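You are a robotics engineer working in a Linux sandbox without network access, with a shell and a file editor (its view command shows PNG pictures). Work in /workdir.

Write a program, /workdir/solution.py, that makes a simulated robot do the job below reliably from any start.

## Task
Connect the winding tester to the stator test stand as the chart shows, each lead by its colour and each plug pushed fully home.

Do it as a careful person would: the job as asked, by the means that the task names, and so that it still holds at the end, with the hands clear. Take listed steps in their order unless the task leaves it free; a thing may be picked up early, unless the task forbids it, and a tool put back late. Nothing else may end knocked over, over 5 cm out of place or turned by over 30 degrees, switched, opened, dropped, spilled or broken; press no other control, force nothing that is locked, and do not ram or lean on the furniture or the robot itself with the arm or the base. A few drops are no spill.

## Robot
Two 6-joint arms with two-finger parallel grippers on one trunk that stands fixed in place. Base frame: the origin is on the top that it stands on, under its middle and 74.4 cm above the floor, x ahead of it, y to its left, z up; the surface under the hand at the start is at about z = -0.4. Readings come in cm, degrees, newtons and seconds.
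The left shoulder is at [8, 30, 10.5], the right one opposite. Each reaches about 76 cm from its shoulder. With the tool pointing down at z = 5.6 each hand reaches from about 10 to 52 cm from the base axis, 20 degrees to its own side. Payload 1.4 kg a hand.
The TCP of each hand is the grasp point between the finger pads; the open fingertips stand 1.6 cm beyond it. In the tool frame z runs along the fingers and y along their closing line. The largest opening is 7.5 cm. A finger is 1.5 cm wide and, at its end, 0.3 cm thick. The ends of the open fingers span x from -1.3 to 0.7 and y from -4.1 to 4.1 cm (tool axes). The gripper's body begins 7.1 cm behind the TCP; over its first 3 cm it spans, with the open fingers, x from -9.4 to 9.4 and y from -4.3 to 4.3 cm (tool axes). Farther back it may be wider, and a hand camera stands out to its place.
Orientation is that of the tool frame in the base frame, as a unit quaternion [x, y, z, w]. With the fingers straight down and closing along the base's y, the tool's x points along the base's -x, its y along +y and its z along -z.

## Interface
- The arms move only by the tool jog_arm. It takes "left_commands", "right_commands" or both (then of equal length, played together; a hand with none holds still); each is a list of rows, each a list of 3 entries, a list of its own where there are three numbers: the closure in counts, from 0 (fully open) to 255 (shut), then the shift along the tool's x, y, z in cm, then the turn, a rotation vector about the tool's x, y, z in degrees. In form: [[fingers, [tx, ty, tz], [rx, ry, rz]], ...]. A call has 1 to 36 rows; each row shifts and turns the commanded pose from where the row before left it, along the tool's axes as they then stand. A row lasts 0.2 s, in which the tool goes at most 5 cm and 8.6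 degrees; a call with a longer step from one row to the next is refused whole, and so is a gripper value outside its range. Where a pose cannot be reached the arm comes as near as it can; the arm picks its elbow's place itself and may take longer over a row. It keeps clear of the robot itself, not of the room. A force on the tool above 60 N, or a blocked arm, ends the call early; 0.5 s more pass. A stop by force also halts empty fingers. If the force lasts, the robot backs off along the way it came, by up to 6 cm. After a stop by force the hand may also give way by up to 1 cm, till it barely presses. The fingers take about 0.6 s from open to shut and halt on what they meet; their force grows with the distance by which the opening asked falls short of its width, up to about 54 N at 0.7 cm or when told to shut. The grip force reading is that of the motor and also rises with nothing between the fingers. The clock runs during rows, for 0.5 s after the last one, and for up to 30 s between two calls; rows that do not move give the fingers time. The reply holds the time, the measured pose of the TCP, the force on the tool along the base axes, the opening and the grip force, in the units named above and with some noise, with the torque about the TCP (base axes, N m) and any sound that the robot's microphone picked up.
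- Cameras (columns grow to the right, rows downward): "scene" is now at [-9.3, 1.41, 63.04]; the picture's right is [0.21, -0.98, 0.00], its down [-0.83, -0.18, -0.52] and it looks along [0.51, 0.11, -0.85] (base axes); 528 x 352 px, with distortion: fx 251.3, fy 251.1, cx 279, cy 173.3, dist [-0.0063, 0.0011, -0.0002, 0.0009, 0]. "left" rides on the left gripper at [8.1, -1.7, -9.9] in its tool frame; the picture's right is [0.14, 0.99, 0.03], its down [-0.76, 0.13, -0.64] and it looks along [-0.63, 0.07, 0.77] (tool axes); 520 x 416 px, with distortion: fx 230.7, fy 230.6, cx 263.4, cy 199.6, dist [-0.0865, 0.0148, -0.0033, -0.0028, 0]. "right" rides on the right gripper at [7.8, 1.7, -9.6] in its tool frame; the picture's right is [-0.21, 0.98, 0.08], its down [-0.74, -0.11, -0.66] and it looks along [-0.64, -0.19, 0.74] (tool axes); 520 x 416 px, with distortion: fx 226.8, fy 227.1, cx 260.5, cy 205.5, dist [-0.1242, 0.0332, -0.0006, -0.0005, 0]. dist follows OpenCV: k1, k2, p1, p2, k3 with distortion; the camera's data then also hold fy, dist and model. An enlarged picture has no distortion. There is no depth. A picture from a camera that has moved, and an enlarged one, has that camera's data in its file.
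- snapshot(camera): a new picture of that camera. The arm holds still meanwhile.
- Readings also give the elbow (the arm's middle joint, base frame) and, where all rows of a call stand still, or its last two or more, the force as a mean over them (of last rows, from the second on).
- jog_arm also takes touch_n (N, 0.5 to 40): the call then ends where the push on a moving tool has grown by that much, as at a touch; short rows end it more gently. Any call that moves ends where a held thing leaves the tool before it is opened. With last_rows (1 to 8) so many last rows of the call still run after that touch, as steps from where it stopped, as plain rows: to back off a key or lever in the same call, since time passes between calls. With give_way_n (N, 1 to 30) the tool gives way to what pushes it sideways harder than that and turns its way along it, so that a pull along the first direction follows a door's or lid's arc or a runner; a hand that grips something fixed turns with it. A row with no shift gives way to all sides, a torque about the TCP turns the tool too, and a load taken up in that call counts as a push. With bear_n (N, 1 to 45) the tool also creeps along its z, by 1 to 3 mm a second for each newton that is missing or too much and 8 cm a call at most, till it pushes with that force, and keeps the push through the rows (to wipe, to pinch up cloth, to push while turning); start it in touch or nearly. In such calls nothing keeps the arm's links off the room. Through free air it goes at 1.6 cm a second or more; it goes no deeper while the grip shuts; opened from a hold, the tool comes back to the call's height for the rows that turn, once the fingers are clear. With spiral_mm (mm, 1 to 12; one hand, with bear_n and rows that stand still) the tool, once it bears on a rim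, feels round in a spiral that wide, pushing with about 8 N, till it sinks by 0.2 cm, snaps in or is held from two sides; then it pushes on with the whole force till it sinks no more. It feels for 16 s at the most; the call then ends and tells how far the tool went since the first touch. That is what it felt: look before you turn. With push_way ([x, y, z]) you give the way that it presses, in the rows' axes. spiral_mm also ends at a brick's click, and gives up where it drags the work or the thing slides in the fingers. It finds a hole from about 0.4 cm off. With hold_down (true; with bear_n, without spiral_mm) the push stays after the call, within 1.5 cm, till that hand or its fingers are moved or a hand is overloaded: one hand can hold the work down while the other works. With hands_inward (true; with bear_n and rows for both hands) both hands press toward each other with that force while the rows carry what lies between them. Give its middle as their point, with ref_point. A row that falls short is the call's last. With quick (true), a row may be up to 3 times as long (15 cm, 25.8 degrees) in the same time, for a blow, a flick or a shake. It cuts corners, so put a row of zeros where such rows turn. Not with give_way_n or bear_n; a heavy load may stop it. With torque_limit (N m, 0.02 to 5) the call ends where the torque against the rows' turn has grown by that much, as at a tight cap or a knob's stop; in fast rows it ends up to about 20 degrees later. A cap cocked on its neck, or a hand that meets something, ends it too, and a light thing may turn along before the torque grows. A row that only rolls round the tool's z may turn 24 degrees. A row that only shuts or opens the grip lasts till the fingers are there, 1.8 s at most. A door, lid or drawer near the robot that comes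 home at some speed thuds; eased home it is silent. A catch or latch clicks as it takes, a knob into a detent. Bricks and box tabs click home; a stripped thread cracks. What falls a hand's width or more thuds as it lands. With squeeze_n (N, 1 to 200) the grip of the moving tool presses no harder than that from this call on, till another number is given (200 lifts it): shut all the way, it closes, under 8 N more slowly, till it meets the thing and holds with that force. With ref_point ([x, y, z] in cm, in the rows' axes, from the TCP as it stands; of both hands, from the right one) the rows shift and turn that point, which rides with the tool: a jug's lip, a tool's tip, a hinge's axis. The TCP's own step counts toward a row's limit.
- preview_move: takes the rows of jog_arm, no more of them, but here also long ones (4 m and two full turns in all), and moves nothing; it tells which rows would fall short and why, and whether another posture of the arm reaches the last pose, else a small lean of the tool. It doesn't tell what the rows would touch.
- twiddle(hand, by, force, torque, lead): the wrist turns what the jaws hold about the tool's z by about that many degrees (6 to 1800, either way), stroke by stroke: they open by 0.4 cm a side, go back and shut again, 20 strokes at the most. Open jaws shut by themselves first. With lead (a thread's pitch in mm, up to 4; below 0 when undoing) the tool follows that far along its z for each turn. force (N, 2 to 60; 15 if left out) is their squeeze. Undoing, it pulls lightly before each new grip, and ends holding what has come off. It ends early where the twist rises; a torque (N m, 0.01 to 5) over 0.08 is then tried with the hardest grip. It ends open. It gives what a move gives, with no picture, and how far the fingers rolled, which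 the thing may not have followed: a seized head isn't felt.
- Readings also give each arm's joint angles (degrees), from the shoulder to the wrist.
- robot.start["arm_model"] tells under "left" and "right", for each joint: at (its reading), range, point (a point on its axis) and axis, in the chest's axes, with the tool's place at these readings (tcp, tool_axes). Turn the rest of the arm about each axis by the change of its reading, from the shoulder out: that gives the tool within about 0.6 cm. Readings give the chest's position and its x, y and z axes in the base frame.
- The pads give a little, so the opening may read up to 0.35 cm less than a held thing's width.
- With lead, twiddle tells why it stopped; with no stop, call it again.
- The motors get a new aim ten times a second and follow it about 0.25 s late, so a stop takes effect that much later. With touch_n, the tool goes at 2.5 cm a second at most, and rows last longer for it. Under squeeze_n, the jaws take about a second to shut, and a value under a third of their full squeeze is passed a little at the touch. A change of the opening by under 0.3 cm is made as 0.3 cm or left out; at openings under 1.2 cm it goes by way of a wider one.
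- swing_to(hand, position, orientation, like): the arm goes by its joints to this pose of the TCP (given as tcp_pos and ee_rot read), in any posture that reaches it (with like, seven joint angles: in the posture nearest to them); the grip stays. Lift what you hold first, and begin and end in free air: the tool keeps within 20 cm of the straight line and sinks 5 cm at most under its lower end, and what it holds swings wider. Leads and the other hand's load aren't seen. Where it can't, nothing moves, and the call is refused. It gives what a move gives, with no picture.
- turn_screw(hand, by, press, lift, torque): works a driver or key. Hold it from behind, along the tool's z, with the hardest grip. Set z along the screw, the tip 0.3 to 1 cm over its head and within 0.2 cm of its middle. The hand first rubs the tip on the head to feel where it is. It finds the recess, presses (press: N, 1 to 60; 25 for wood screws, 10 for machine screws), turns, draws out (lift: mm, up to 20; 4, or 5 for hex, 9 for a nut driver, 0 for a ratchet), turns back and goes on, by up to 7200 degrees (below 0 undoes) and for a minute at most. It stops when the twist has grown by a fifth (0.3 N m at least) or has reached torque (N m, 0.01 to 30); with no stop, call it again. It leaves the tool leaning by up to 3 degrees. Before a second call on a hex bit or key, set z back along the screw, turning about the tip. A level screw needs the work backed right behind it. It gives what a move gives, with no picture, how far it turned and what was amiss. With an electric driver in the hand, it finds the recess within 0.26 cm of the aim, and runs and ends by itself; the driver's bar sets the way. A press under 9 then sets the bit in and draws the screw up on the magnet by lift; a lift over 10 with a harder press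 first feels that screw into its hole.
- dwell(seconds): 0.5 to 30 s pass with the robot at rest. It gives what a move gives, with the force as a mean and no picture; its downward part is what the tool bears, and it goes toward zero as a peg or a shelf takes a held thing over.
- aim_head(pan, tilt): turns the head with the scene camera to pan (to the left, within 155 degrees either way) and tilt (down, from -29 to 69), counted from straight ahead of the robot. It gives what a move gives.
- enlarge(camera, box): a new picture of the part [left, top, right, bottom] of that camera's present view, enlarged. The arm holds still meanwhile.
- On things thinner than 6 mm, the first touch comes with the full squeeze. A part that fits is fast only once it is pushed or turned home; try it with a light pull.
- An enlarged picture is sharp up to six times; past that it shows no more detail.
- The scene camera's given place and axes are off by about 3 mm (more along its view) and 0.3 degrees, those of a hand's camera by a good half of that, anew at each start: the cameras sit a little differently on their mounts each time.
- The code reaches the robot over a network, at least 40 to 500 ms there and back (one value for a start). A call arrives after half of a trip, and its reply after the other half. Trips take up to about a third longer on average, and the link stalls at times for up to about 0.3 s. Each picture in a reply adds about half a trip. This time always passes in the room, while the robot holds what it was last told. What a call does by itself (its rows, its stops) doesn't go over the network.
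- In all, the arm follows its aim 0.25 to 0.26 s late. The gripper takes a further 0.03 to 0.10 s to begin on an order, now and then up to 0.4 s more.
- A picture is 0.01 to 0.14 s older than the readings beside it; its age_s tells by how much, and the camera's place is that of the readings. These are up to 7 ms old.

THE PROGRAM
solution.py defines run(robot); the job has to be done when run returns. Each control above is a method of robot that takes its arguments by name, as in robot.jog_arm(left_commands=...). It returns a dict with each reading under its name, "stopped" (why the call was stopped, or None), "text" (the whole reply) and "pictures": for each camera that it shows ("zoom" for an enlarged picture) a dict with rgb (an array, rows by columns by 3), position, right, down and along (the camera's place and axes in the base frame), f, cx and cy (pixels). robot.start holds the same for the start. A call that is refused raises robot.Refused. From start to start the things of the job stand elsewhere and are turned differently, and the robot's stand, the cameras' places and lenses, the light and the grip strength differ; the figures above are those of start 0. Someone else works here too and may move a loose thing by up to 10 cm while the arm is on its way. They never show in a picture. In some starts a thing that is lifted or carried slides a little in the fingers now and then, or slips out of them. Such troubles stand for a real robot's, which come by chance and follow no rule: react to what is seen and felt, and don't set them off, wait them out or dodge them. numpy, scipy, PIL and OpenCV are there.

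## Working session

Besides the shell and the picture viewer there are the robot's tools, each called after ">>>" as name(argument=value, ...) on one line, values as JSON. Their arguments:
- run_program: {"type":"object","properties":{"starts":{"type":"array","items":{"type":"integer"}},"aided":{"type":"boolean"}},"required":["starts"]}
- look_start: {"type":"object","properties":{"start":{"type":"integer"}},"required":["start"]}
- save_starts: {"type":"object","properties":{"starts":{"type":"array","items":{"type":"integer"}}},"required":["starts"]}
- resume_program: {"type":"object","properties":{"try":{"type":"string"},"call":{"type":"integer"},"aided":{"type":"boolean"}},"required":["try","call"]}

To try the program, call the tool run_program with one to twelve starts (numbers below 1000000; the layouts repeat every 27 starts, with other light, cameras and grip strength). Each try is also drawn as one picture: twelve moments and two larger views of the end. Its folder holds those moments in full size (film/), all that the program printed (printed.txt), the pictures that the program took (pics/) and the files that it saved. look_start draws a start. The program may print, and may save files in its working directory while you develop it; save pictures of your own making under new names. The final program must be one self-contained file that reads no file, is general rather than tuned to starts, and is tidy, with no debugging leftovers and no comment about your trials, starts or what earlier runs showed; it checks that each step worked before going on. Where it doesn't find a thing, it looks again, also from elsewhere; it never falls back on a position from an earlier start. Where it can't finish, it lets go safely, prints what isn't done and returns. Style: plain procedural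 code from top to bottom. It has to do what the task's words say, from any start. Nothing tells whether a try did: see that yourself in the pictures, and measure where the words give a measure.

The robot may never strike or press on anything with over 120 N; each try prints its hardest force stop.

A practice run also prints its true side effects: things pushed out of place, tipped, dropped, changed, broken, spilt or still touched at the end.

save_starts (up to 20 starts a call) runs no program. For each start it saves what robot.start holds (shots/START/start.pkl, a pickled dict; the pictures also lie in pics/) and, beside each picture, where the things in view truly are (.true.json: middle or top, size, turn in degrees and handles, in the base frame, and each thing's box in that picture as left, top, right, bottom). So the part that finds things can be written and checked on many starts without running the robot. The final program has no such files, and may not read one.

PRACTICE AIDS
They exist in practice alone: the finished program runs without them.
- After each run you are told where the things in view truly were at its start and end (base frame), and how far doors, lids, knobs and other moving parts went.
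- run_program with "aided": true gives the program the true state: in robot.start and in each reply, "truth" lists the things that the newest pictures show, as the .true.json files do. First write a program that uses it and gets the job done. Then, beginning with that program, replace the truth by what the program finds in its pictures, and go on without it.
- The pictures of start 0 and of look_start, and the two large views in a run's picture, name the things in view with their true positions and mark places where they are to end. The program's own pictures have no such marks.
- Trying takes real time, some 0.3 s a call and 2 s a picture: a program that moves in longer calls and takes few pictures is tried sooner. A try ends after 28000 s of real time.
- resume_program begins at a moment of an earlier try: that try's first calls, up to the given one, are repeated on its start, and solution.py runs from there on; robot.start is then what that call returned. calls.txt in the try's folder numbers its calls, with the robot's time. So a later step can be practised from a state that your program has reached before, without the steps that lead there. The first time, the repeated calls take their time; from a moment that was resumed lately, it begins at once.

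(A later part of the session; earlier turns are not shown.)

```bash
cd /workdir && cat parts/60_handling.py
```

```text
# ---------------------------------------------------------------- picking up and laying down
# A grip is the tool's pose in the frame of a plug that lies on the bench.

def grip_pose(cell, axes, along, above):
    """The grip whose fingertips lie that far along the plug, and that far above the bench."""
    tips = np.array([FINGER_CORNER + [-x, side * (PICK_OPENING / 2 + 0.3), 0]
                     for x in (0, FINGER_SLOPE[1][0]) for side in (-1, 1)]) @ axes.T
    middle = tips.mean(0)
    return np.array([along - middle[0], -middle[1], above - PLUG_HALF[2] * cell["scale"] - tips[:, 2].min()]), axes


def plugging_grip(cell):
    """Leaning back so far that the gripper stays behind the plug's front."""
    return grip_pose(cell, hand_axes(0, PLUGGING_TILT), 0.0, 0.22)


def ease(cell, hand, tools):
    """For each pose of the tool, from 0 to 1, how easily the hand gets there; below 0 if it doesn't."""
    joints, room = solve(cell[hand]["fitted"], tools)
    return np.minimum(np.minimum((room - 3) / 12, (clearance(cell, hand, joints, PICK_OPENING) - 0.3) / 1.5), 1)


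def ready_to_plug(cell, hand, colour, plug):
    """Whether the hand can take the plug with the plugging grip where it lies."""
    tool = chain(plug, plugging_grip(cell))
    around = place(plug, list(itertools.product(np.arange(-2, 2.1, 0.5), np.arange(-1.5, 1.6, 0.5), [0])))
    room = sample(room_on_bench(cell, colour), map_pixels(around)).min()
    note("ready?", ease(cell, hand, [tool, shifted(tool, HOVER * UP)]), room)  #DBG
    return room > 0.4 and ease(cell, hand, [tool, shifted(tool, HOVER * UP)]).min() > 0.2


def choose_grip(cell, wanted, colour, plug):
    """Merit, hand and grip of the best way to pick a plug up, the wanted hand first; None if there's none."""
    styles = np.array(list(itertools.product((0, 180), (-28, -14, 0, 14, 28, 42), (-24, -12, 0, 12, 24),
                                             (-0.8, 0, 0.8))))
    grips = [grip_pose(cell, hand_axes(flip, tilt, lean), along, max(0.45 - abs(lean) / 45, 0.05))
             for flip, tilt, lean, along in styles]
    tools = [chain(plug, grip) for grip in grips]
    fingers = np.array(list(itertools.product((-0.4, 0, 0.4), (-1.5, -1.1, 0, 1.1, 1.5), [0])))
    spots = place(plug, fingers + np.outer(styles[:, 3], [1, 0, 0])[:, None])
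    room = sample(room_on_bench(cell, colour), map_pixels(spots))
    merits = 2 * np.minimum(room, 0.4).mean(1) - np.abs(styles - [0, 8, 0, 0]) @ [0.008, 0.012, 0.04, 0.15]
    options = []
    for hand in HANDS:
        easy = np.minimum(ease(cell, hand, tools), ease(cell, hand, [raised(tool, HOVER) for tool in tools]))
        options += [(merit + each - 1.5 * (hand != wanted), hand, grip)
                    for merit, each, grip in zip(merits, easy, grips) if each > 0]
    if options: note("grip", [(o[0], o[1], styles[[g is o[2] for g in grips]]) for o in [max(options, key=lambda o: o[0])]])  #DBG
    return max(options, key=lambda option: option[0], default=None)


def raised(tool, height):
    """The tool drawn up from a plug, without brushing it sideways."""
    across = tool[1][:, 1]
    return shifted(tool, height * unit(UP - across[2] * across))


def free_spots(cell, colour, plug):
    """Poses for laying a plug down, as positions and axes, and how awkward each is."""
    grid = np.array(list(itertools.product(np.arange(18, 42, 2), np.arange(-42, 43, 2), np.arange(-90, 91, 15))))
    positions, axes = np.c_[grid[:, :2], np.full(len(grid), plug[0][2])], turn(np.outer(grid[:, 2], UP))
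    around = np.array(list(itertools.product(np.arange(-3, 3.1), (-1.2, 0, 1.2), [0])))
    around = positions[:, None] + around @ axes.transpose(0, 2, 1)
    free = np.minimum(sample(room_on_bench(cell, colour), map_pixels(around)), room_at(cell, around) - 2).min(1)
    tail_shifts = positions - 8 * axes[:, :, 0] - place(plug, [-8, 0, 0])
    cost = (2 * np.maximum(2 - free, 0) ** 2 + 0.008 * np.abs(wrap(grid[:, 2] - heading(plug[1][:, 0])))
            + 0.08 * np.linalg.norm(tail_shifts, axis=1) + 0.1 * np.maximum(tail_shifts @ plug[1][:, 0], 0))
    for device in cell["devices"].values():
        for other in device["plugged"]:
            anchor = place(socket_pose(device, other, device["pose"]), [-6, 0, 0])
            cost += np.maximum(8 - np.linalg.norm(positions - anchor, axis=1), 0)
            if other == colour:
                span = np.linalg.norm(positions - 4 * axes[:, :, 0] - anchor, axis=1)
                cost += np.maximum(span - 0.82 * CABLE_LENGTH * cell["scale"], 0) ** 2
    return positions, axes, cost


def choose_spot(cell, hand, spots, taker, grips, spring):
    """The least awkward spot where this hand can lay its plug and the taker can use one of the grips, or None.

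    The cable may turn the plug by spring degrees once it is let go."""
    positions, axes, cost = spots
    for part in np.array_split(np.argsort(cost)[:np.sum(cost < cost.min() + 9)], 8):
        poses = list(zip(positions[part], axes[part]))
        if not poses:
            break
        laying = [ease(cell, hand, [shifted(chain(pose, invert(cell[hand]["held"])), rise * UP) for pose in poses])
                  for rise in (0, HOVER)]
        taking = [[ease(cell, taker, [chain(nudge(pose, [0, 0, 0, 0, 0, yaw]), grip) for pose in poses])
                   for yaw in {0, spring}] for grip in grips]
        easy = np.minimum(np.min(laying, axis=0) + 0.25, np.max(taking, axis=0).min(0))
        if easy.max() > 0.4:
            best = np.where(easy > 0.4, cost[part] - easy, np.inf).argmin()
            note("spot", poses[best][0], heading(poses[best][1][:, 0]), cost[part][best], easy[best])  #DBG
            return poses[best]
    note("!! NO SPOT")  #DBG
    return None


def sight_plug(cell, hand, colour, guess, search):
    """The pose of a lying plug in the hand camera's picture, or None. The plug may be rolled onto its edge."""
    view = close_up(cell, hand, guess[0], 6 + 3 * search)
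    doubt = [0.4 + search / 2, 0.4 + search / 2, 0.3, 12, 3, 3 + 5 * search]
    found, best = None, 0.4
    for roll, yaw in ((0, 0), (30, 0), (-30, 0), (0, 15), (0, -15)):
        pose, quality = fit_plug(cell, view, colour, guess, doubt, search, (roll, 0, yaw * search / 2))
        note("sight", colour, search, roll, yaw, "off", chain(invert(guess), pose)[0], turn_vector(guess[1].T @ pose[1]), quality)  #DBG
        merit = quality - 0.3 * max(abs(pose[0][2] - guess[0][2]) - 0.4, 0) - 0.05 * bool(roll or yaw)
        if merit > best:
            found, best = level(pose), merit
        if best > 0.75:
            break
    STAT["merit"] = best  #DBG
    return found


def holds_plug(cell, hand):
    """Whether the fingers stand as wide as one plug."""
    return -0.3 < cell["reply"][f"{hand}_width"] - 2 * PLUG_HALF[1] * cell["scale"] < 0.15


def grasp(cell, hand, colour, plug, grip):
    """From close by, brings the fingers round a plug and shuts them. Tells where it lies, or None if they missed it."""
    arm = cell[hand]
    plug = sight_plug(cell, hand, colour, plug, 0.8) or plug
    if not glide(cell, hand, chain(plug, grip), 0.7, within=0.12):
        return None
    plug = sight_plug(cell, hand, colour, plug, 0.5) or plug
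    note("rel", chain(invert(plug), tool_pose(cell, hand))[0] - grip[0], cell["reply"][hand + "_contact_force"])  #DBG
    position, axes = chain(invert(tool_pose(cell, hand)), plug)
    set_fingers(cell, hand, 0.0)
    if not holds_plug(cell, hand):
        note("TAKE FAILED", cell["reply"][hand + "_width"])  #DBG
        return None
    ahead, left = unit(axes[:, 0] * [1, 0, 1]), np.array([0, np.sign(axes[1, 1]), 0])
    arm["held"] = position * [1, 0, 1], np.array([ahead, left, np.cross(ahead, left)]).T
    return plug


def take(cell, hand, colour, plug, grip):
    """Goes to a plug and grips it. Tells where it lies, or None if it isn't in the hand."""
    arm = cell[hand]
    arm["opening"] = PICK_OPENING + 1.0
    if not travel(cell, hand, raised(chain(plug, grip), HOVER)):
        return None
    plug = sight_plug(cell, hand, colour, plug, 2.0)
    if not plug or not glide(cell, hand, raised(chain(plug, grip), 2.4), within=0.15):
        note("TAKE FAILED", "unseen")  #DBG
        return None
    arm["opening"] = PICK_OPENING
    return grasp(cell, hand, colour, plug, grip)


def slip_out(cell, hand, colour, plug):
    """Draws a gripped plug lengthwise from under any cable that lies across it."""
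    along = np.arange(-4.0, 3.6, 0.2)
    crossed = along[sample(room_on_bench(cell, colour), map_pixels(place(plug, np.outer(along, [1, 0, 0])))) < 0.3]
    if len(crossed):
        tool = tool_pose(cell, hand)
        fingers = place(invert(plug), place(tool, FINGER_CORNER * UP))[0]
        way = crossed[crossed > fingers].min() - 5.5 if crossed.max() > fingers else crossed.max() + 6.0
        note("!! slip", round(way, 1))  #DBG
        goal = shifted(tool, plug[1] @ [way, 0, 0.3])
        if ease(cell, hand, [goal])[0] > 0:
            glide(cell, hand, goal)


def lift(cell, hand, height=HOVER):
    return glide(cell, hand, raised(tool_pose(cell, hand), height)) and holds_plug(cell, hand)


def set_down(cell, hand, spot):
    """Carries the plug to a spot on the bench and keeps hold of it."""
    goal = chain(spot, invert(cell[hand]["held"]))
    return (travel(cell, hand, shifted(goal, HOVER * UP), 2.5) and glide(cell, hand, goal, 1.0)
            and holds_plug(cell, hand))


def regrip(cell, hand, colour):
    """Changes to the plugging grip while the plug lies between the loosened fingers, where its cable can't turn it."""
    arm = cell[hand]
    plug = level(chain(tool_pose(cell, hand), arm["held"]))
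    set_fingers(cell, hand, 2 * PLUG_HALF[1] * cell["scale"] + 0.4)
    arm["held"] = None
    return (glide(cell, hand, chain(plug, grip_pose(cell, hand_axes(0, PLUGGING_TILT - 14), 0.0, 0.4)), 1.2)
            and grasp(cell, hand, colour, plug, plugging_grip(cell)))


def let_go(cell, hand):
    """Lays whatever the hand holds on the bench below it, opens the fingers and draws them up."""
    arm = cell[hand]
    if arm["held"] and cell["reply"][f"{hand}_width"] > 0.5:
        plug = chain(tool_pose(cell, hand), arm["held"])
        backs = np.outer(np.arange(12), [-1, 0, 0])
        below = plug[0] * [1, 1, 0] + (lying_height(cell) + 0.3) * UP + backs
        best = np.minimum(room_at(cell, below), 7).argmax()
        glide(cell, hand, shifted(tool_pose(cell, hand), backs[best]))
        glide(cell, hand, shifted(tool_pose(cell, hand), (below[best] - plug[0]) * UP), 1.0)
    if arm["opening"] < PICK_OPENING:
        set_fingers(cell, hand, PICK_OPENING)
    arm["held"] = None
    if tool_pose(cell, hand)[0][2] < cell["table"] + HOVER:
        glide(cell, hand, raised(tool_pose(cell, hand), HOVER))
```

```bash
cd /workdir && cat parts/20_panels.py parts/30_plugs.py
```

```text
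# ---------------------------------------------------------------- the two panels
# A panel's frame lies at its middle socket: x into the device, y to the left, z up.

def socket_places(device):
    return np.outer(np.arange(2, -3, -1) * SOCKET_PITCH * device["scale"], [0, 1, 0])


def panel_pose(cell, x, y, yaw, scale):
    return np.array([x, y, cell["table"] + SOCKET_HEIGHT * scale]), turn([0, 0, yaw])


def find_socket_rows(cell, views):
    """Rough poses of the devices, from rows of five evenly spaced discs."""
    height = cell["table"] + SOCKET_HEIGHT
    image, seen = table_map(views, height)
    image = np.log(blur(image, 0.8) + 12)
    steps = np.array([np.roll(image, np.round(5.0 * way).astype(int), (0, 1))
                      - np.roll(image, np.round(11.0 * way).astype(int), (0, 1)) for way in circle(12)])
    mean = steps.mean(0)
    contrast = np.linalg.norm(mean, axis=-1)
    spread = np.sort(np.linalg.norm(steps - mean, axis=-1), axis=0)[:10].mean(0)
    score = contrast / (contrast + 3 * spread + 0.15) * seen
    peaks = (score == ndimage.maximum_filter(score, 15)) & (score > 0.42)
    spots = map_points(height)[peaks]
    near = ndimage.maximum_filter(score, 3)
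    found = {}
    for first, last in itertools.permutations(spots, 2):
        across = first - last
        scale = np.linalg.norm(across) / (4 * SOCKET_PITCH)
        if not 0.85 < scale < 1.1 or abs(across[0]) > 1.2 * across[1]:
            continue
        pixels = map_pixels(np.linspace(first, last, 5))
        scores = np.sort(sample(near, pixels))
        kind = "stand" if sample(mean, pixels).mean() > 0 else "tester"
        if scores[1] > 0.42 and scores.mean() > found.get(kind, {"score": 0})["score"]:
            middle = (first + last) / 2
            found[kind] = {"kind": kind, "score": scores.mean(), "scale": scale, "plugged": {}, "slides_at": np.inf,
                           "pose": panel_pose(cell, middle[0], middle[1], heading(across) - 90, scale)}
    return found


def panel_grid(device, margin=0.0):
    """Points of the panel's face in its own frame, as the rows and columns of a picture."""
    half = round(DEVICE_WIDTH / 2 * device["scale"] * PRINT_RES)
    top = round((PANEL_HEIGHT[device["kind"]] - SOCKET_HEIGHT) * device["scale"] * PRINT_RES)
    bottom = round(SOCKET_HEIGHT * device["scale"] * PRINT_RES)
    extra = round(margin * PRINT_RES)
    z, y = np.mgrid[top + extra:-bottom - extra - 1:-1, half + extra:-half - extra - 1:-1] / PRINT_RES
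    return np.stack([np.zeros_like(y), y, z], -1)


def panel_pixels(grid, points):
    return (grid[0, 0, 1:] - np.asarray(points)[..., 1:]) * PRINT_RES


def disc_centre(image, guess, radius):
    """Centre of the disc whose rim lies about that far from the guess, and how unround it is."""
    ways = circle(48)
    radii = np.arange(0.62 * radius, 1.38 * radius, 0.5)
    profile = sample(image, guess + ways[:, None] * radii[:, None])
    slope = np.linalg.norm(np.gradient(profile, axis=1), axis=-1)
    best = slope[:, 1:-1].argmax(1) + 1
    each = np.arange(len(ways))
    rim = ways * (radii[best] + 0.5 * peak_offset(*(slope[each, best + k] for k in (-1, 0, 1))))[:, None]
    fit = least_squares(lambda c: np.linalg.norm(rim - c[:2], axis=1) - c[2], [0, 0, radius],
                        loss="cauchy", f_scale=0.7)
    return guess + fit.x[:2], np.median(np.abs(fit.fun))


def measure_panel(cell, device, view):
    """Refines a device's pose in a close picture and keeps its print. False if it doesn't fit."""
    for _ in range(3):
        grid = panel_grid(device)
        image = blur(resample(view, place(device["pose"], grid))[0], 1.0)
        discs = [disc_centre(image, guess, DISC_RADIUS * device["scale"] * PRINT_RES)
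                 for guess in panel_pixels(grid, socket_places(device))]
        centres = np.array([np.r_[0, grid[0, 0, 1:] - centre / PRINT_RES] for centre, _ in discs])
        seen = project(view, place(device["pose"], centres))

        def misfit(guess):
            sockets = place(panel_pose(cell, *guess), socket_places({"scale": guess[3]}))
            return (project(view, sockets) - seen).ravel()

        fit = least_squares(misfit, [*device["pose"][0][:2], heading(device["pose"][1][:, 0]), device["scale"]])
        device.update(pose=panel_pose(cell, *fit.x), scale=fit.x[3])
    grid = panel_grid(device)
    image, inside = resample(view, place(device["pose"], grid))
    note("panel", device["kind"], fit.x, np.abs(fit.fun).max(), max(d[1] for d in discs))  #DBG
    if np.abs(fit.fun).max() > 1.0 or max(unround for _, unround in discs) > 0.8:
        return False
    sockets = panel_pixels(grid, socket_places(device)).round().astype(int)
    allowed = np.zeros(image.shape[:2], np.uint8)
    allowed[22:-22, 22:-22] = inside[22:-22, 22:-22] > 16
    for socket in sockets:
        cv2.circle(allowed, socket.tolist(), 24, 0, -1)
    corners = cv2.goodFeaturesToTrack(blur(image.mean(-1), 1.5), 70, 0.02, 13, mask=allowed, blockSize=15)
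    marks = [(*socket, 22) for socket in sockets] + [(*corner, 14) for corner in corners[:, 0].astype(int)]
    device.update(print=image, marks=marks)
    return True


def match_scores(image, device, mark, reach):
    """Correlation of one patch of the print with a picture of the panel that has a margin of reach."""
    column, row, half = mark
    rows, columns = device["print"].shape[:2]
    top, bottom = max(row - half, 0), min(row + half + 1, rows)
    left, right = max(column - half, 0), min(column + half + 1, columns)
    return cv2.matchTemplate(image[top:bottom + 2 * reach, left:right + 2 * reach],
                             blur(device["print"], 1.0)[top:bottom, left:right], cv2.TM_CCOEFF_NORMED)


def match_marks(device, view, camera, reach):
    """For each mark of the print: its place on the panel and its correlation round where it should show."""
    image, inside = resample({**view, "pose": camera}, panel_grid(device, reach / PRINT_RES))
    image[inside < 0] = image.mean((0, 1))
    image = blur(image, 1.0) + np.indices(image.shape).sum(0).astype(np.float32) % 2
    grid = panel_grid(device)
    return (np.array([grid[row, column] for column, row, _ in device["marks"]]),
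            np.array([match_scores(image, device, mark, reach) for mark in device["marks"]]))


def fit_camera(view, camera, expected, points, shifts, noise):
    """The camera pose that explains marks seen shifted on the panel, held loosely to the expected one."""
    seen = project({**view, "pose": camera}, points - np.c_[np.zeros(len(shifts)), shifts] / PRINT_RES)
    per_cm = view["f"][0] / np.linalg.norm(points - camera[0], axis=1, keepdims=True)

    def misfit(change):
        pose = nudge(camera, change)
        error = (project({**view, "pose": pose}, points) - seen) / per_cm / noise
        return np.r_[error.ravel(), gap(expected[0], pose) / expected[1]]

    fit = least_squares(misfit, np.zeros(6), loss="soft_l1")
    fit = least_squares(misfit, fit.x, loss="cauchy", f_scale=1.5)
    return nudge(camera, fit.x), np.linalg.norm(fit.fun[:-6].reshape(-1, 2), axis=1) * noise


def locate_camera(device, view, doubt):
    """Pose of a hand's camera in the panel's frame, found from the print, or None.

    doubt is how many degrees the view's own pose may be off."""
    camera = chain(invert(device["pose"]), view["pose"])
    expected = camera, np.r_[[5.0] * 3, [doubt] * 3]
    reach = 90
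    points, scores = match_marks(device, view, camera, reach)
    votes = ndimage.maximum_filter(np.clip(scores - 0.55, 0, 1) ** 2, (1, 7, 7))[:, ::2, ::2]
    spread = -(points - points.mean(0))[:, 1:] * PRINT_RES
    best = 0, None
    for slant, stretch in itertools.product(np.arange(-5, 6) * 0.025, np.arange(-3, 4) * 0.03):
        shifts = stretch * spread + slant * spread[:, ::-1] * [-1, 1]
        total = sum(np.roll(vote, -np.round(shift[::-1] / 2).astype(int), (0, 1))
                    for vote, shift in zip(votes, shifts))
        if total.max() > best[0]:
            best = total.max(), shifts + 2 * np.array(np.unravel_index(total.argmax(), total.shape))[::-1] - reach
    if best[1] is None:
        return None
    camera, _ = fit_camera(view, camera, expected, points, best[1], 0.5)
    for reach, noise in ((12, 0.08), (6, 0.03), (4, 0.02)):
        points, scores = match_marks(device, view, camera, reach)
        kept, shifts = [], []
        for point, score in zip(points, scores):
            row, column = np.unravel_index(score.argmax(), score.shape)
            if score.max() > 0.78 and 0 < row < 2 * reach and 0 < column < 2 * reach:
                kept.append(point)
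                shifts.append([column - reach + peak_offset(*score[row, column - 1:column + 2]),
                               row - reach + peak_offset(*score[row - 1:row + 2, column])])
        if len(kept) < 5:
            return None
        camera, errors = fit_camera(view, camera, expected, np.array(kept), np.array(shifts), noise)
    good = np.array(kept)[errors < 0.06]
    STAT.update(marks=len(points), kept=len(kept), good=len(good), med=round(float(np.median(errors)), 3))  #DBG
    return camera if len(good) >= max(5, 0.6 * len(kept)) and np.ptp(good[:, 1]) > 3.5 else None


# ---------------------------------------------------------------- the plugs
# A plug's frame lies in the middle of its body: x toward the pin, z up.

def lying_height(cell):
    return cell["table"] + PLUG_HALF[2] * cell["scale"]


def level(pose):
    return pose[0], turn([0, 0, heading(pose[1][:, 0])])


def tints(image):
    """Red over green, blue over green and brightness, all as logarithms."""
    red, green, blue = np.moveaxis(np.log(np.asarray(image, np.float32) + 8), -1, 0)
    return np.stack([red - green, blue - green, np.maximum(red, np.maximum(green, blue))], -1)


def tinged(tint, colour, least):
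    """From 0 to 1, how clearly each tint is that colour's, with more than the least share of its strength."""
    wanted = np.array(TINTS[colour], np.float32)
    share = tint[..., :2] @ wanted / (wanted @ wanted)
    aligned = share * np.linalg.norm(wanted) / (np.linalg.norm(tint[..., :2], axis=-1) + 1e-6)
    return np.clip((share - least) / 0.25, 0, 1) * np.clip((aligned - 0.8) / 0.08, 0, 1)


def likeness(image, colour):
    """From 0 to 1, how much each pixel looks like a lead of that colour."""
    tint = tints(image)
    if colour != "black":
        return tinged(tint, colour, 0.45)
    darker = np.percentile(tint[..., 2], 75) - tint[..., 2]
    return np.clip((darker - 0.45) / 0.3, 0, 1) * np.clip((0.45 - np.linalg.norm(tint[..., :2], axis=-1)) / 0.2, 0, 1)


def plug_stencil(yaw, res):
    """Weights that answer to a plug seen from above: body and tail on, all round it off."""
    x, y = np.mgrid[4.4:-4.41:-1 / res, 4.4:-4.41:-1 / res]
    along, across, _ = np.moveaxis(np.stack([x, y, 0 * x], -1) @ turn([0, 0, yaw]), -1, 0)
    across = np.abs(across)
    parts = [(1.0, (np.abs(along) < 1.4) & (across < 0.55)),
             (-0.7, (np.abs(along) < 1.8) & (np.abs(across - 1.45) < 0.25)),
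             (-0.6, (np.abs(along - 2.75) < 0.45) & (across < 0.7)),
             (-0.4, (np.abs(along + 3.1) < 0.5) & (np.abs(across - 1.0) < 0.35)),
             (0.3, (np.abs(along + 2.9) < 0.7) & (across < 0.17))]
    return sum(weight * part / part.sum() for weight, part in parts).astype(np.float32)


def plug_candidates(shown, height):
    """Likely poses of plugs in a map of one colour, the best first."""
    small = blur(shown, 1.0)[::2, ::2]
    yaws = np.arange(0, 360, 10)
    scores = np.array([cv2.filter2D(small, -1, plug_stencil(yaw, MAP_RES / 2)) for yaw in yaws])
    best = scores.max(0)
    peaks = np.argwhere((best == ndimage.maximum_filter(best, 11)) & (best > 0.55))
    peaks = sorted(map(tuple, peaks), key=lambda peak: -best[peak])
    points = map_points(height)[::2, ::2]
    return [(best[peak], (points[peak], turn([0, 0, yaws[scores[:, peak[0], peak[1]].argmax()]])))
            for peak in peaks]


def plug_cloud(scale):
    """Points on the rounded corners of a plug's body."""
    ways = [way for way in itertools.product((0, 0.3, 0.62, 1), repeat=3) if max(way) == 1]
    corner = PLUG_HALF - PLUG_ROUNDING + PLUG_ROUNDING * unit(ways)
    return scale * np.concatenate([corner * signs for signs in itertools.product((-1, 1), repeat=3)])


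def outline(view, pose, cloud):
    """Points of a convex body that lie on its outline in the picture, and the outward normals there."""
    pixels = project(view, place(pose, cloud))
    hull = cv2.convexHull(pixels.astype(np.float32), returnPoints=False).ravel()
    hull = np.r_[hull, hull[0]]
    sides = np.diff(pixels[hull], axis=0)
    along = np.r_[0, np.cumsum(np.linalg.norm(sides, axis=1))]
    spots = (np.arange(96) + 0.5) / 96 * along[-1]
    points = np.stack([np.interp(spots, along, values) for values in cloud[hull].T], -1)
    return points, unit(sides[np.searchsorted(along, spots) - 1][:, ::-1] * [1, -1])


def fill(view, points):
    """The pixels that the hull of these points covers."""
    mask = np.zeros(view["image"].shape[:2], np.float32)
    return cv2.fillConvexPoly(mask, cv2.convexHull(project(view, points).round().astype(np.int32)), 1.0)


def find_edges(view, shown, pixels, normals, reach, width):
    """Where the colour ends along each normal, and how clearly."""
    steps = np.arange(-reach - width, reach + width, 0.5)
    spots = pixels[:, None] + normals[:, None] * steps[:, None]
    window = np.r_[np.ones(round(2 * width)), 0, -np.ones(round(2 * width))] / round(2 * width)
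    drop = ndimage.correlate1d(sample(shown, spots), window, axis=1)
    slope = np.linalg.norm(ndimage.gaussian_filter1d(sample(view["image"], spots), 1.6, axis=1, order=1), axis=-1)
    score = np.clip(drop, 0, 1) ** 2 * np.sqrt(slope) * np.clip(1.2 - 0.5 * np.abs(steps) / reach, 0, 1)
    best = np.clip((score * (np.abs(steps) <= reach)).argmax(1), 3, len(steps) - 4)
    each = np.arange(len(pixels))
    best += np.argmax([slope[each, best + k] for k in range(-2, 3)], axis=0) - 2
    return steps[best] + 0.5 * peak_offset(*(slope[each, best + k] for k in (-1, 0, 1))), drop[each, best]


def edge_likeness(view, colour, per_cm, rim, pale):
    """Like likeness, for close views.

    With pale, a face also counts that is only faintly tinged against the rim round the plug.
    Black is told from its soft shadow by being darker than what lies next to it."""
    tint = tints(blur(view["image"], max(1.0, 0.02 * per_cm)))
    if colour != "black":
        shown = tinged(tint, colour, 0.45)
        ground = tint[(rim > 0) & (shown < 0.5)]
        return 0.4 * shown + 0.6 * tinged(tint - np.median(ground, axis=0), colour, 0.1) if pale and len(ground) else shown
    grey = np.clip((0.5 - np.linalg.norm(tint[..., :2], axis=-1)) / 0.2, 0, 1)
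    return 0.5 + 0.5 * np.minimum(np.tanh((blur(tint[..., 2], 0.15 * per_cm) - tint[..., 2]) / 0.08), grey)


def fit_plug(cell, view, colour, guess, doubt, search, first_turn=(0, 0, 0), front=np.inf):
    """The plug's pose from its outline, and the share of the outline that fits.

    doubt tells how far the guess may be off along and about its own axes;
    the plug is sought up to search cm from it. The outline counts up to x = front.
    Seen from behind, the long faces mirror the room, so that only the rear face counts."""
    cloud = whole = plug_cloud(cell["scale"])
    if unit(guess[0] - view["pose"][0]) @ guess[1][:, 0] > 0.945:
        cloud = whole[whole[:, 0] < 0]
    per_cm = view["f"][0] / ((guess[0] - view["pose"][0]) @ view["pose"][1][:, 2])
    change = np.r_[0.0, 0.0, 0.0, first_turn]
    body, hull, around = (fill(view, place(nudge(guess, change), points))
                          for points in (cloud, whole, whole + 0.3 * np.sign(whole)))
    if per_cm < 0 or body.sum() < (0.8 * per_cm) ** 2:
        return guess, 0.0
    rim = around - hull
    shown = edge_likeness(view, colour, per_cm, rim, cloud is whole)
    if colour == "black":
        soft = blur(body, 0.1 * per_cm)
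        body, rim = body * (1 - soft), soft * (1 - body)
    left, top, wide, high = cv2.boundingRect(around.astype(np.uint8))
    stencil = (body / body.sum() - 0.7 * rim / max(rim.sum(), 1))[top:top + high, left:left + wide]
    far = round(search * per_cm)
    area = np.pad(shown, far)[top:top + high + 2 * far, left:left + wide + 2 * far]
    away = np.hypot(*np.mgrid[-far:far + 1, -far:far + 1]) / far
    shift = np.array(cv2.minMaxLoc(cv2.matchTemplate(area, stencil, cv2.TM_CCORR) - 0.1 * away ** 2)[3]) - far
    for reach in (None, 0.35, 0.2, 0.12, 0.08):
        points, normals = outline(view, nudge(guess, change), cloud)
        pixels = project(view, place(nudge(guess, change), points))
        if reach is None:
            offsets, clear, noise = normals @ shift, np.ones(len(points)), 0.3
        else:
            offsets, clear = find_edges(view, shown, pixels, normals, max(reach * per_cm, 2), max(0.1 * per_cm, 2))
            noise = max(reach / 4, 0.5 / per_cm)
        weight = np.clip((clear - 0.12) / 0.25, 0, 1) * (points[:, 0] < front)

        def errors(change):
            moved = project(view, place(nudge(guess, change), points)) - pixels
            return ((moved * normals).sum(1) - offsets) / per_cm / noise

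        def misfit(change):
            error = errors(change)
            return np.r_[0.5 * weight * np.sign(error) * np.sqrt(np.log1p(error ** 2)), change / doubt]

        change = least_squares(misfit, change, x_scale=[0.1, 0.1, 0.1, 3, 3, 3], max_nfev=15).x
    keep("fit", view=view, colour=colour, guess=guess, doubt=doubt, search=search, scale=cell["scale"], pose=nudge(guess, change), edges=pixels + normals * offsets[:, None], weight=weight)  #DBG
    return nudge(guess, change), np.mean(weight * (np.abs(errors(change)) < 2))


def fit_pitch(cell, view, pose, doubt):
    """Tips a plug that is seen from behind about its rear face, till its top ends where the picture shows."""
    pitches = np.arange(-9, 9.01, 0.1)
    rear = np.array([(PLUG_ROUNDING - PLUG_HALF[0]) * cell["scale"], 0, 0])
    poses = [chain(nudge(pose, [*rear, 0, -pitch, 0]), (-rear, np.eye(3))) for pitch in pitches]
    edge = np.outer(np.linspace(-0.3, 0.3, 25), [0, 1, 0]) + PLUG_HALF[2] * cell["scale"] * UP
    pixels = project(view, [place(each, edge - rear) for each in poses])
    start = project(view, place(pose, edge + rear))
    beyond = (pixels - start)[:, 0] @ unit(pixels[-1, 0] - pixels[0, 0]) > 0.3 * np.linalg.norm(start[-1] - start[0])
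    slope = np.linalg.norm(np.median(ndimage.gaussian_filter1d(
        np.log(sample(view["image"], pixels) + 20), 2.0, axis=0, order=1), axis=1), axis=1) * beyond
    earlier = np.maximum.accumulate(np.r_[np.zeros(8), slope[:-8]])
    score = slope / (earlier + 0.004) * np.exp(-0.5 * (pitches / doubt) ** 2)
    best = (score * (slope == ndimage.maximum_filter1d(slope, 9))).argmax()
    note("pitch", pitches[best], score[best], slope[best] * 100)  #DBG
    amend(pose=poses[best] if score[best] > 1.0 else pose)  #DBG
    return poses[best] if score[best] > 1.0 else pose
```

```bash
cd /workdir && cat parts/50_looking.py; cat dev/sum.py; cat dev/push.py; cat dev/x0.py; ls dev; nproc; free -g
```

```text
# ---------------------------------------------------------------- looking

def snapshot(cell, camera):
    view = as_view(cell["robot"].snapshot(camera=camera)["pictures"][camera])
    view["id"] = STAT["pics"]  #DBG
    if camera in HANDS:
        view["pose"] = chain(tool_pose(cell, camera), cell[camera]["mount"])
    cell["lenses"][camera] = view
    return view


def close_up(cell, camera, point, span):
    """An enlarged picture that shows span cm from side to side round a point."""
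    lens = cell["lenses"][camera]
    if camera in HANDS:
        lens = {**lens, "pose": chain(tool_pose(cell, camera), cell[camera]["mount"])}
    size = np.array(lens["image"].shape[1::-1])
    depth = max((point - lens["pose"][0]) @ lens["pose"][1][:, 2], 1.0)
    box = np.ceil(size * np.clip(span * lens["f"][0] / depth / size[0], 1 / 6, 0.9))
    corner = np.clip(project(lens, point) - box / 2, 0, size - box).round()
    reply = cell["robot"].enlarge(camera=camera, box=np.r_[corner, corner + box].astype(int).tolist())
    view = as_view(reply["pictures"]["zoom"])
    view["id"] = STAT["pics"]  #DBG
    return {**view, "pose": lens["pose"]}


def scan_bench(cell):
    """Enlarged pictures of the head camera that together show the whole work place."""
    return [close_up(cell, "scene", np.array([x, y, cell["table"]]), 52) for x in (43, 19) for y in (32, 0, -32)]


def survey_devices(cell, views):
    """Finds both devices in the head camera's pictures. False if one is missing."""
    found = find_socket_rows(cell, views)
    for kind, device in found.items():
        if measure_panel(cell, device, close_up(cell, "scene", device["pose"][0] + UP, 31)):
            cell["devices"][kind] = device
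    if len(cell["devices"]) < 2:
        return False
    cell["scale"] = np.mean([device["scale"] for device in cell["devices"].values()])
    return True


def follow_device(cell, device):
    """Finds a device again, also if it has been moved. Gives a close view in its panel's frame, or None."""
    for shift in sorted(itertools.product((0, -5, 5, -10, 10), repeat=2), key=np.linalg.norm):
        guess = shifted(device["pose"], [*shift, 0])
        view = close_up(cell, "scene", guess[0] + UP, 31)
        camera = locate_camera({**device, "pose": guess}, view, 2.0)
        if camera:
            sockets = socket_places(device)
            seen = project({**view, "pose": camera}, sockets)

            def misfit(spot):
                return (project(view, place(panel_pose(cell, *spot, device["scale"]), sockets)) - seen).ravel()

            spot = least_squares(misfit, [*guess[0][:2], heading(guess[1][:, 0])]).x
            note("follow", device["kind"], shift, spot, STAT)  #DBG
            device["pose"] = panel_pose(cell, *spot, device["scale"])
            return {**view, "pose": chain(invert(device["pose"]), view["pose"])}
    note("follow FAILED", device["kind"])  #DBG
    return None


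def behind_something(cell, point):
    """Whether the head camera sees a device or the robot on its way to this point."""
    eye = cell["lenses"]["scene"]["pose"][0]
    return room_at(cell, point + np.outer(np.linspace(0, 0.25, 30), eye - point)).min() < -0.2


def map_leads(cell):
    """Maps where each colour shows on the bench."""
    image, seen = table_map(scan_bench(cell), lying_height(cell))
    cell["maps"] = {colour: likeness(blur(image, 1.0), colour) * seen for colour in COLOURS}
    keep_map(image)  #DBG


def room_on_bench(cell, colour):
    """A map of how far it is to the nearest lead of another colour. Small dark patches are shadows."""
    shown = {name: cell["maps"][name] > 0.5 for name in COLOURS}
    own = ndimage.binary_dilation(shown.pop(colour), iterations=2)
    if "black" in shown:
        patches, _ = ndimage.label(ndimage.binary_opening((cell["maps"]["black"] > 0.8) & ~own, np.ones((2, 2))))
        shown["black"] = (patches > 0) & (np.bincount(patches.ravel())[patches] > 1.5 * MAP_RES ** 2)
    return ndimage.distance_transform_edt(own | ~np.any(list(shown.values()), axis=0)).astype(np.float32) / MAP_RES


def likely_plugs(cell, colour):
    return [(score, pose) for score, pose in plug_candidates(cell["maps"][colour], lying_height(cell))
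            if not behind_something(cell, pose[0])]


def loose_plugs(cell, colour, count):
    """Poses of up to count plugs of a colour that lie on the bench."""
    found = []
    for score, guess in likely_plugs(cell, colour)[:6]:
        if sum(merit > 1.7 for merit, _ in found) == count:
            break
        view = close_up(cell, "scene", guess[0], 20)
        pose, quality = fit_plug(cell, view, colour, guess, [0.5, 0.5, 0.02, 3, 3, 10], 0.6)
        note("candidate", colour, pose[0], heading(pose[1][:, 0]), score, quality)  #DBG
        found.append((score + quality, level(pose)))
    return [pose for merit, pose in sorted(found, key=lambda each: -each[0])[:count] if merit > 1.3]


def sight_panel(cell, hand, device):
    """The panel's pose as this hand's camera sees it, or None."""
    view = snapshot(cell, hand)
    camera = locate_camera(device, view, 1.0)
    if not camera: note("NO PANEL", STAT)  #DBG
    return camera and chain(view["pose"], invert(camera))


def calibrate(cell, hand):
    """Shows the panels to the hand's camera from several sides, to learn where the hand truly is."""
    arm = cell[hand]
    arm["opening"] = FULL_OPENING
    far, near = sorted(cell["devices"].values(), key=lambda device: SIDE[hand] * device["pose"][0][1])
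    for device, back, aside, up, yaw, tilt in ((near, 11, 0, 9, 0, 20), (near, 10, 6, 5, -25, 25), (near, 7, 0, 4, 0, 38),
                                               (near, 10, -6, 5, 25, 25), (far, 9, 5, 6, -25, 38)):
        pose = np.array([-back, SIDE[hand] * aside, up]), hand_axes(SIDE[hand] * yaw, tilt)
        if travel(cell, hand, chain(device["pose"], pose)):
            camera = locate_camera(device, snapshot(cell, hand), 1.5 if arm["sightings"] else 5.0)
            note("sighting", hand, camera is not None, STAT)  #DBG
            if camera:
                add_sighting(cell, hand, chain(device["pose"], camera))
    return len(arm["sightings"]) > 1


import sys,glob,re
for d in sorted(glob.glob(f'/workdir/runs/{sys.argv[1]}_start*'),key=lambda d:int(d.split('start')[1])):
    if sys.argv[2:] and d.split('start')[1] not in sys.argv[2:]: continue
    o=[]; nl=nf=0; last=None; dev={}; n=0
    for l in open(d+'/log.txt'):
        m=re.match(r'\[(\d+) (\d+)s\] (.*)',l)
        if not m:
            if 'Error' in l or 'Refused' in l: o.append(l.strip()[:120])
            continue
        c,t,x=m.groups(); w=re.sub(r'[][(),]|array',' ',x).split()
        if not w: continue
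        if w[0]=='==': o.append(f"| {c} "+(f"{w[2][:3]}>{w[3][0]} {w[4][0]}{w[5][0]}{w[6][:2]}" if w[1]=='PLUG' else ' '.join(w[1:]))); nl=nf=0; last=None
        elif w[0]=='line': nl+=1
        elif w[0]=='FED': nf+=w[-1]=='0.00'
        elif w[0]=='PUSH': last=w
        elif w[0]=='touch': o.append(f"hold@{last[3]}" if last else 'hold')
        elif w[0]=='SNAP': o.append(f"s{w[3]}")
        elif w[0]=='PLUGGED': n+=w[3]=='True'; o.append((f"f{nf}" if nf>2 else '')+(f" FALSE last@{last and last[3]}({last and last[4]})" if w[3]=='False' else ''))
        elif w[0]=='SETBACK': o.append(f'SETB'+(f'(l{nl}f{nf})' if nl else ''))
        elif w[0]=='TAKE': o.append(f'TF{w[2]}@{c}')
        elif w[0]=='follow' and w[1]!='FAILED': dev.setdefault(w[1][0],[]).append([float(v) for v in w[4:7]])
        elif w[0]=='SAYS' and 'snap' not in x and 'so far' not in x: o.append(f"<{c}:"+(re.sub(r'SAYS |.*\(row \d+: (the arm would )?|stopped in row \d+ \(\w+ hand\):|the force on the tool passed its','',x)[:36])+'>')
        elif w[0] in('NO','!!') or 'FAILED' in x: o.append(f'<{c}:'+re.sub(r'\.? +',' ',x[3:])[:40]+'>' if w[0]=='!!' else f'<{c}:{x[:14]}>')
        elif w[0]=='END': o.append(f'END {c} {t}s')
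    mv=' '.join(f"{k}:{v[-1][0]-v[0][0]:.1f},{v[-1][1]-v[0][1]:.1f},{v[-1][2]-v[0][2]:.0f}" for k,v in dev.items())
    print('##',d.split('start')[1],f'[{n}/10 {mv}]',' '.join(filter(None,o)))
import sys,re
# push.py run start:lo-hi ...
for a in sys.argv[2:]:
    s,r=a.split(':'); lo,hi=map(int,r.split('-')); o=[]
    for l in open(f'/workdir/runs/{sys.argv[1]}_start{s}/log.txt'):
        m=re.match(r'\[(\d+) (\d+)s\] (.*)',l)
        if not m or not lo<=int(m[1])<=hi: continue
        w=re.sub(r'[][(),]|array',' ',m[3]).split()
        if w[0]=='held': o.append(f"\n{s}:{m[1]} held {','.join(w[2:5])} q{w[5]}")
        elif w[0]=='pitch': o.append(f"pitch{w[1]}/{w[2]}")
        elif w[0]=='FED': o.append(f"F({','.join(w[8:11])})")
        elif w[0]=='PUSH': o.append(f"{w[3]}:({w[4]},{w[6]} p{w[11]} y{w[12]})")
        elif w[0] in('touch','press','after'): o.append(w[0]+'('+','.join(w[1:4])+')')
        elif w[0] in('SNAP','!!'): o.append(' '.join(w[:4]))
    print(re.sub(r'\b0\.(\d)',r'.\1',' '.join(o)))
def setup(robot):
    cell={'robot':robot,'reply':robot.start,'table':-0.55,'devices':{},'lenses':{c:as_view(p) for c,p in robot.start['pictures'].items()}}
    for h in HANDS: cell[h]=new_arm(robot.start,h)
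    for h in HANDS: park(cell,h)
    robot.aim_head(pan=0,tilt=55); snapshot(cell,'scene')
    views=scan_bench(cell); survey_devices(cell,views)
    return cell
def xfind(cell,colour):
    views=scan_bench(cell); z=cell['table']+PLUG_HALF[2]*cell['scale']
    im,seen=table_map(views,z); out=[]
    for sc,pose in plug_candidates(likeness(blur(im,1),colour)*seen,z)[:4]:
        v=max(views,key=lambda v:resample(v,pose[0][None,None])[1].item())
        p,q=fit_plug(cell,v,colour,pose,[.5,.5,.02,3,3,10],.5)
        if q>.6: out.append(p)
    return out
def grip_pose(cell,flip,tilt,along,up):
    axes=hand_axes(flip,tilt)
    return np.array([along,0,up-PLUG_HALF[2]*cell['scale']])-axes@FINGER_CORNER,axes
def level(p): return p[0],turn([0,0,heading(p[1][:,0])])
def xtake(cell,h,colour,plug,grip):
    arm=cell[h]; arm['opening']=4.0
    note('travel',travel(cell,h,shifted(chain(level(plug),grip),5*UP)))
    plug,q=fit_plug(cell,close_up(cell,h,plug[0],11),colour,level(plug),[1,1,1,2,2,5],2.0); note('hover',plug[0],turn_vector(plug[1]),q)
    glide(cell,h,shifted(chain(level(plug),grip),1.8*UP),within=.15)
    plug,q=fit_plug(cell,close_up(cell,h,plug[0],8),colour,level(plug),[.4,.4,.4,2,2,3],.8); note('low',plug[0],turn_vector(plug[1]),q)
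    arm['opening']=2.8
    glide(cell,h,chain(level(plug),grip),.7,within=.06)
    rel=chain(invert(tool_pose(cell,h)),level(plug)); note('rel',rel[0],invert(grip)[0],cell['reply'][h+'_contact_force'])
    fit_plug(cell,close_up(cell,h,plug[0],6),colour,level(plug),[.4,.4,.4,2,2,3],.8)
    note('width',set_fingers(cell,h,0)); arm['held']=rel[0]*[1,0,1],turn([0,turn_vector(grip[1]@rel[1])[1],0])@grip[1].T
    glide(cell,h,shifted(tool_pose(cell,h),5*UP))
    return xheld(cell,h,colour)
def xheld(cell,h,colour):
    arm=cell[h]; tool=tool_pose(cell,h); g=chain(tool,arm['held'])
    p,q=fit_plug(cell,close_up(cell,h,g[0],5),colour,g,[.4,.3,.3,.3,.05,.05],.6)
    arm['held']=chain(invert(tool),p); note('held',arm['held'][0],turn_vector(hand_axes(0,40)@arm['held'][1]),q)

import pickle
def xsave(cell,name,**k):
    note('SAVE',name); pickle.dump(({k:v for k,v in cell.items() if k!='robot'},k),open(name+'.pkl','wb'))
def xload(robot,path):
    cell,k=pickle.load(open(path,'rb')); cell['robot']=robot; return cell,k
def xforce(arm,q,f,at):
    p,R,J=forward(arm['fitted'],q)
    return (np.degrees(J[0,:3].T@f)/100+J[0,3:].T@np.cross(R[0]@at,f)/100)/STIFFNESS
a1.py
a2.py
a3.py
a4.py
a5.py
b1.py
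b2.py
b3.py
b4.py
b5.py
b6.py
b7.py
build.py
c1.py
c2.py
c3.py
c4.py
c5.py
c6.py
c7.py
e1.py
e2.py
e3.py
e4.py
e5.py
e6.py
e7.py
e8.py
e9.py
f1.py
f2.py
f3.py
f4.py
f5.py
fits.py
g1.py
g2.py
g3.py
g4.py
g5.py
kin.py
lay.py
lg.sh
lib0.py
maps.py
mont.py
pics.py
poses.pkl
pre.py
prelude.py
push.py
sum.py
takes.pkl
x0.py
x1.py
x2.py
x3.py
x4.py
2
               total        used        free      shared  buff/cache   available
Mem:               3           0           3           0           0           3
Swap:              0           0           0
```

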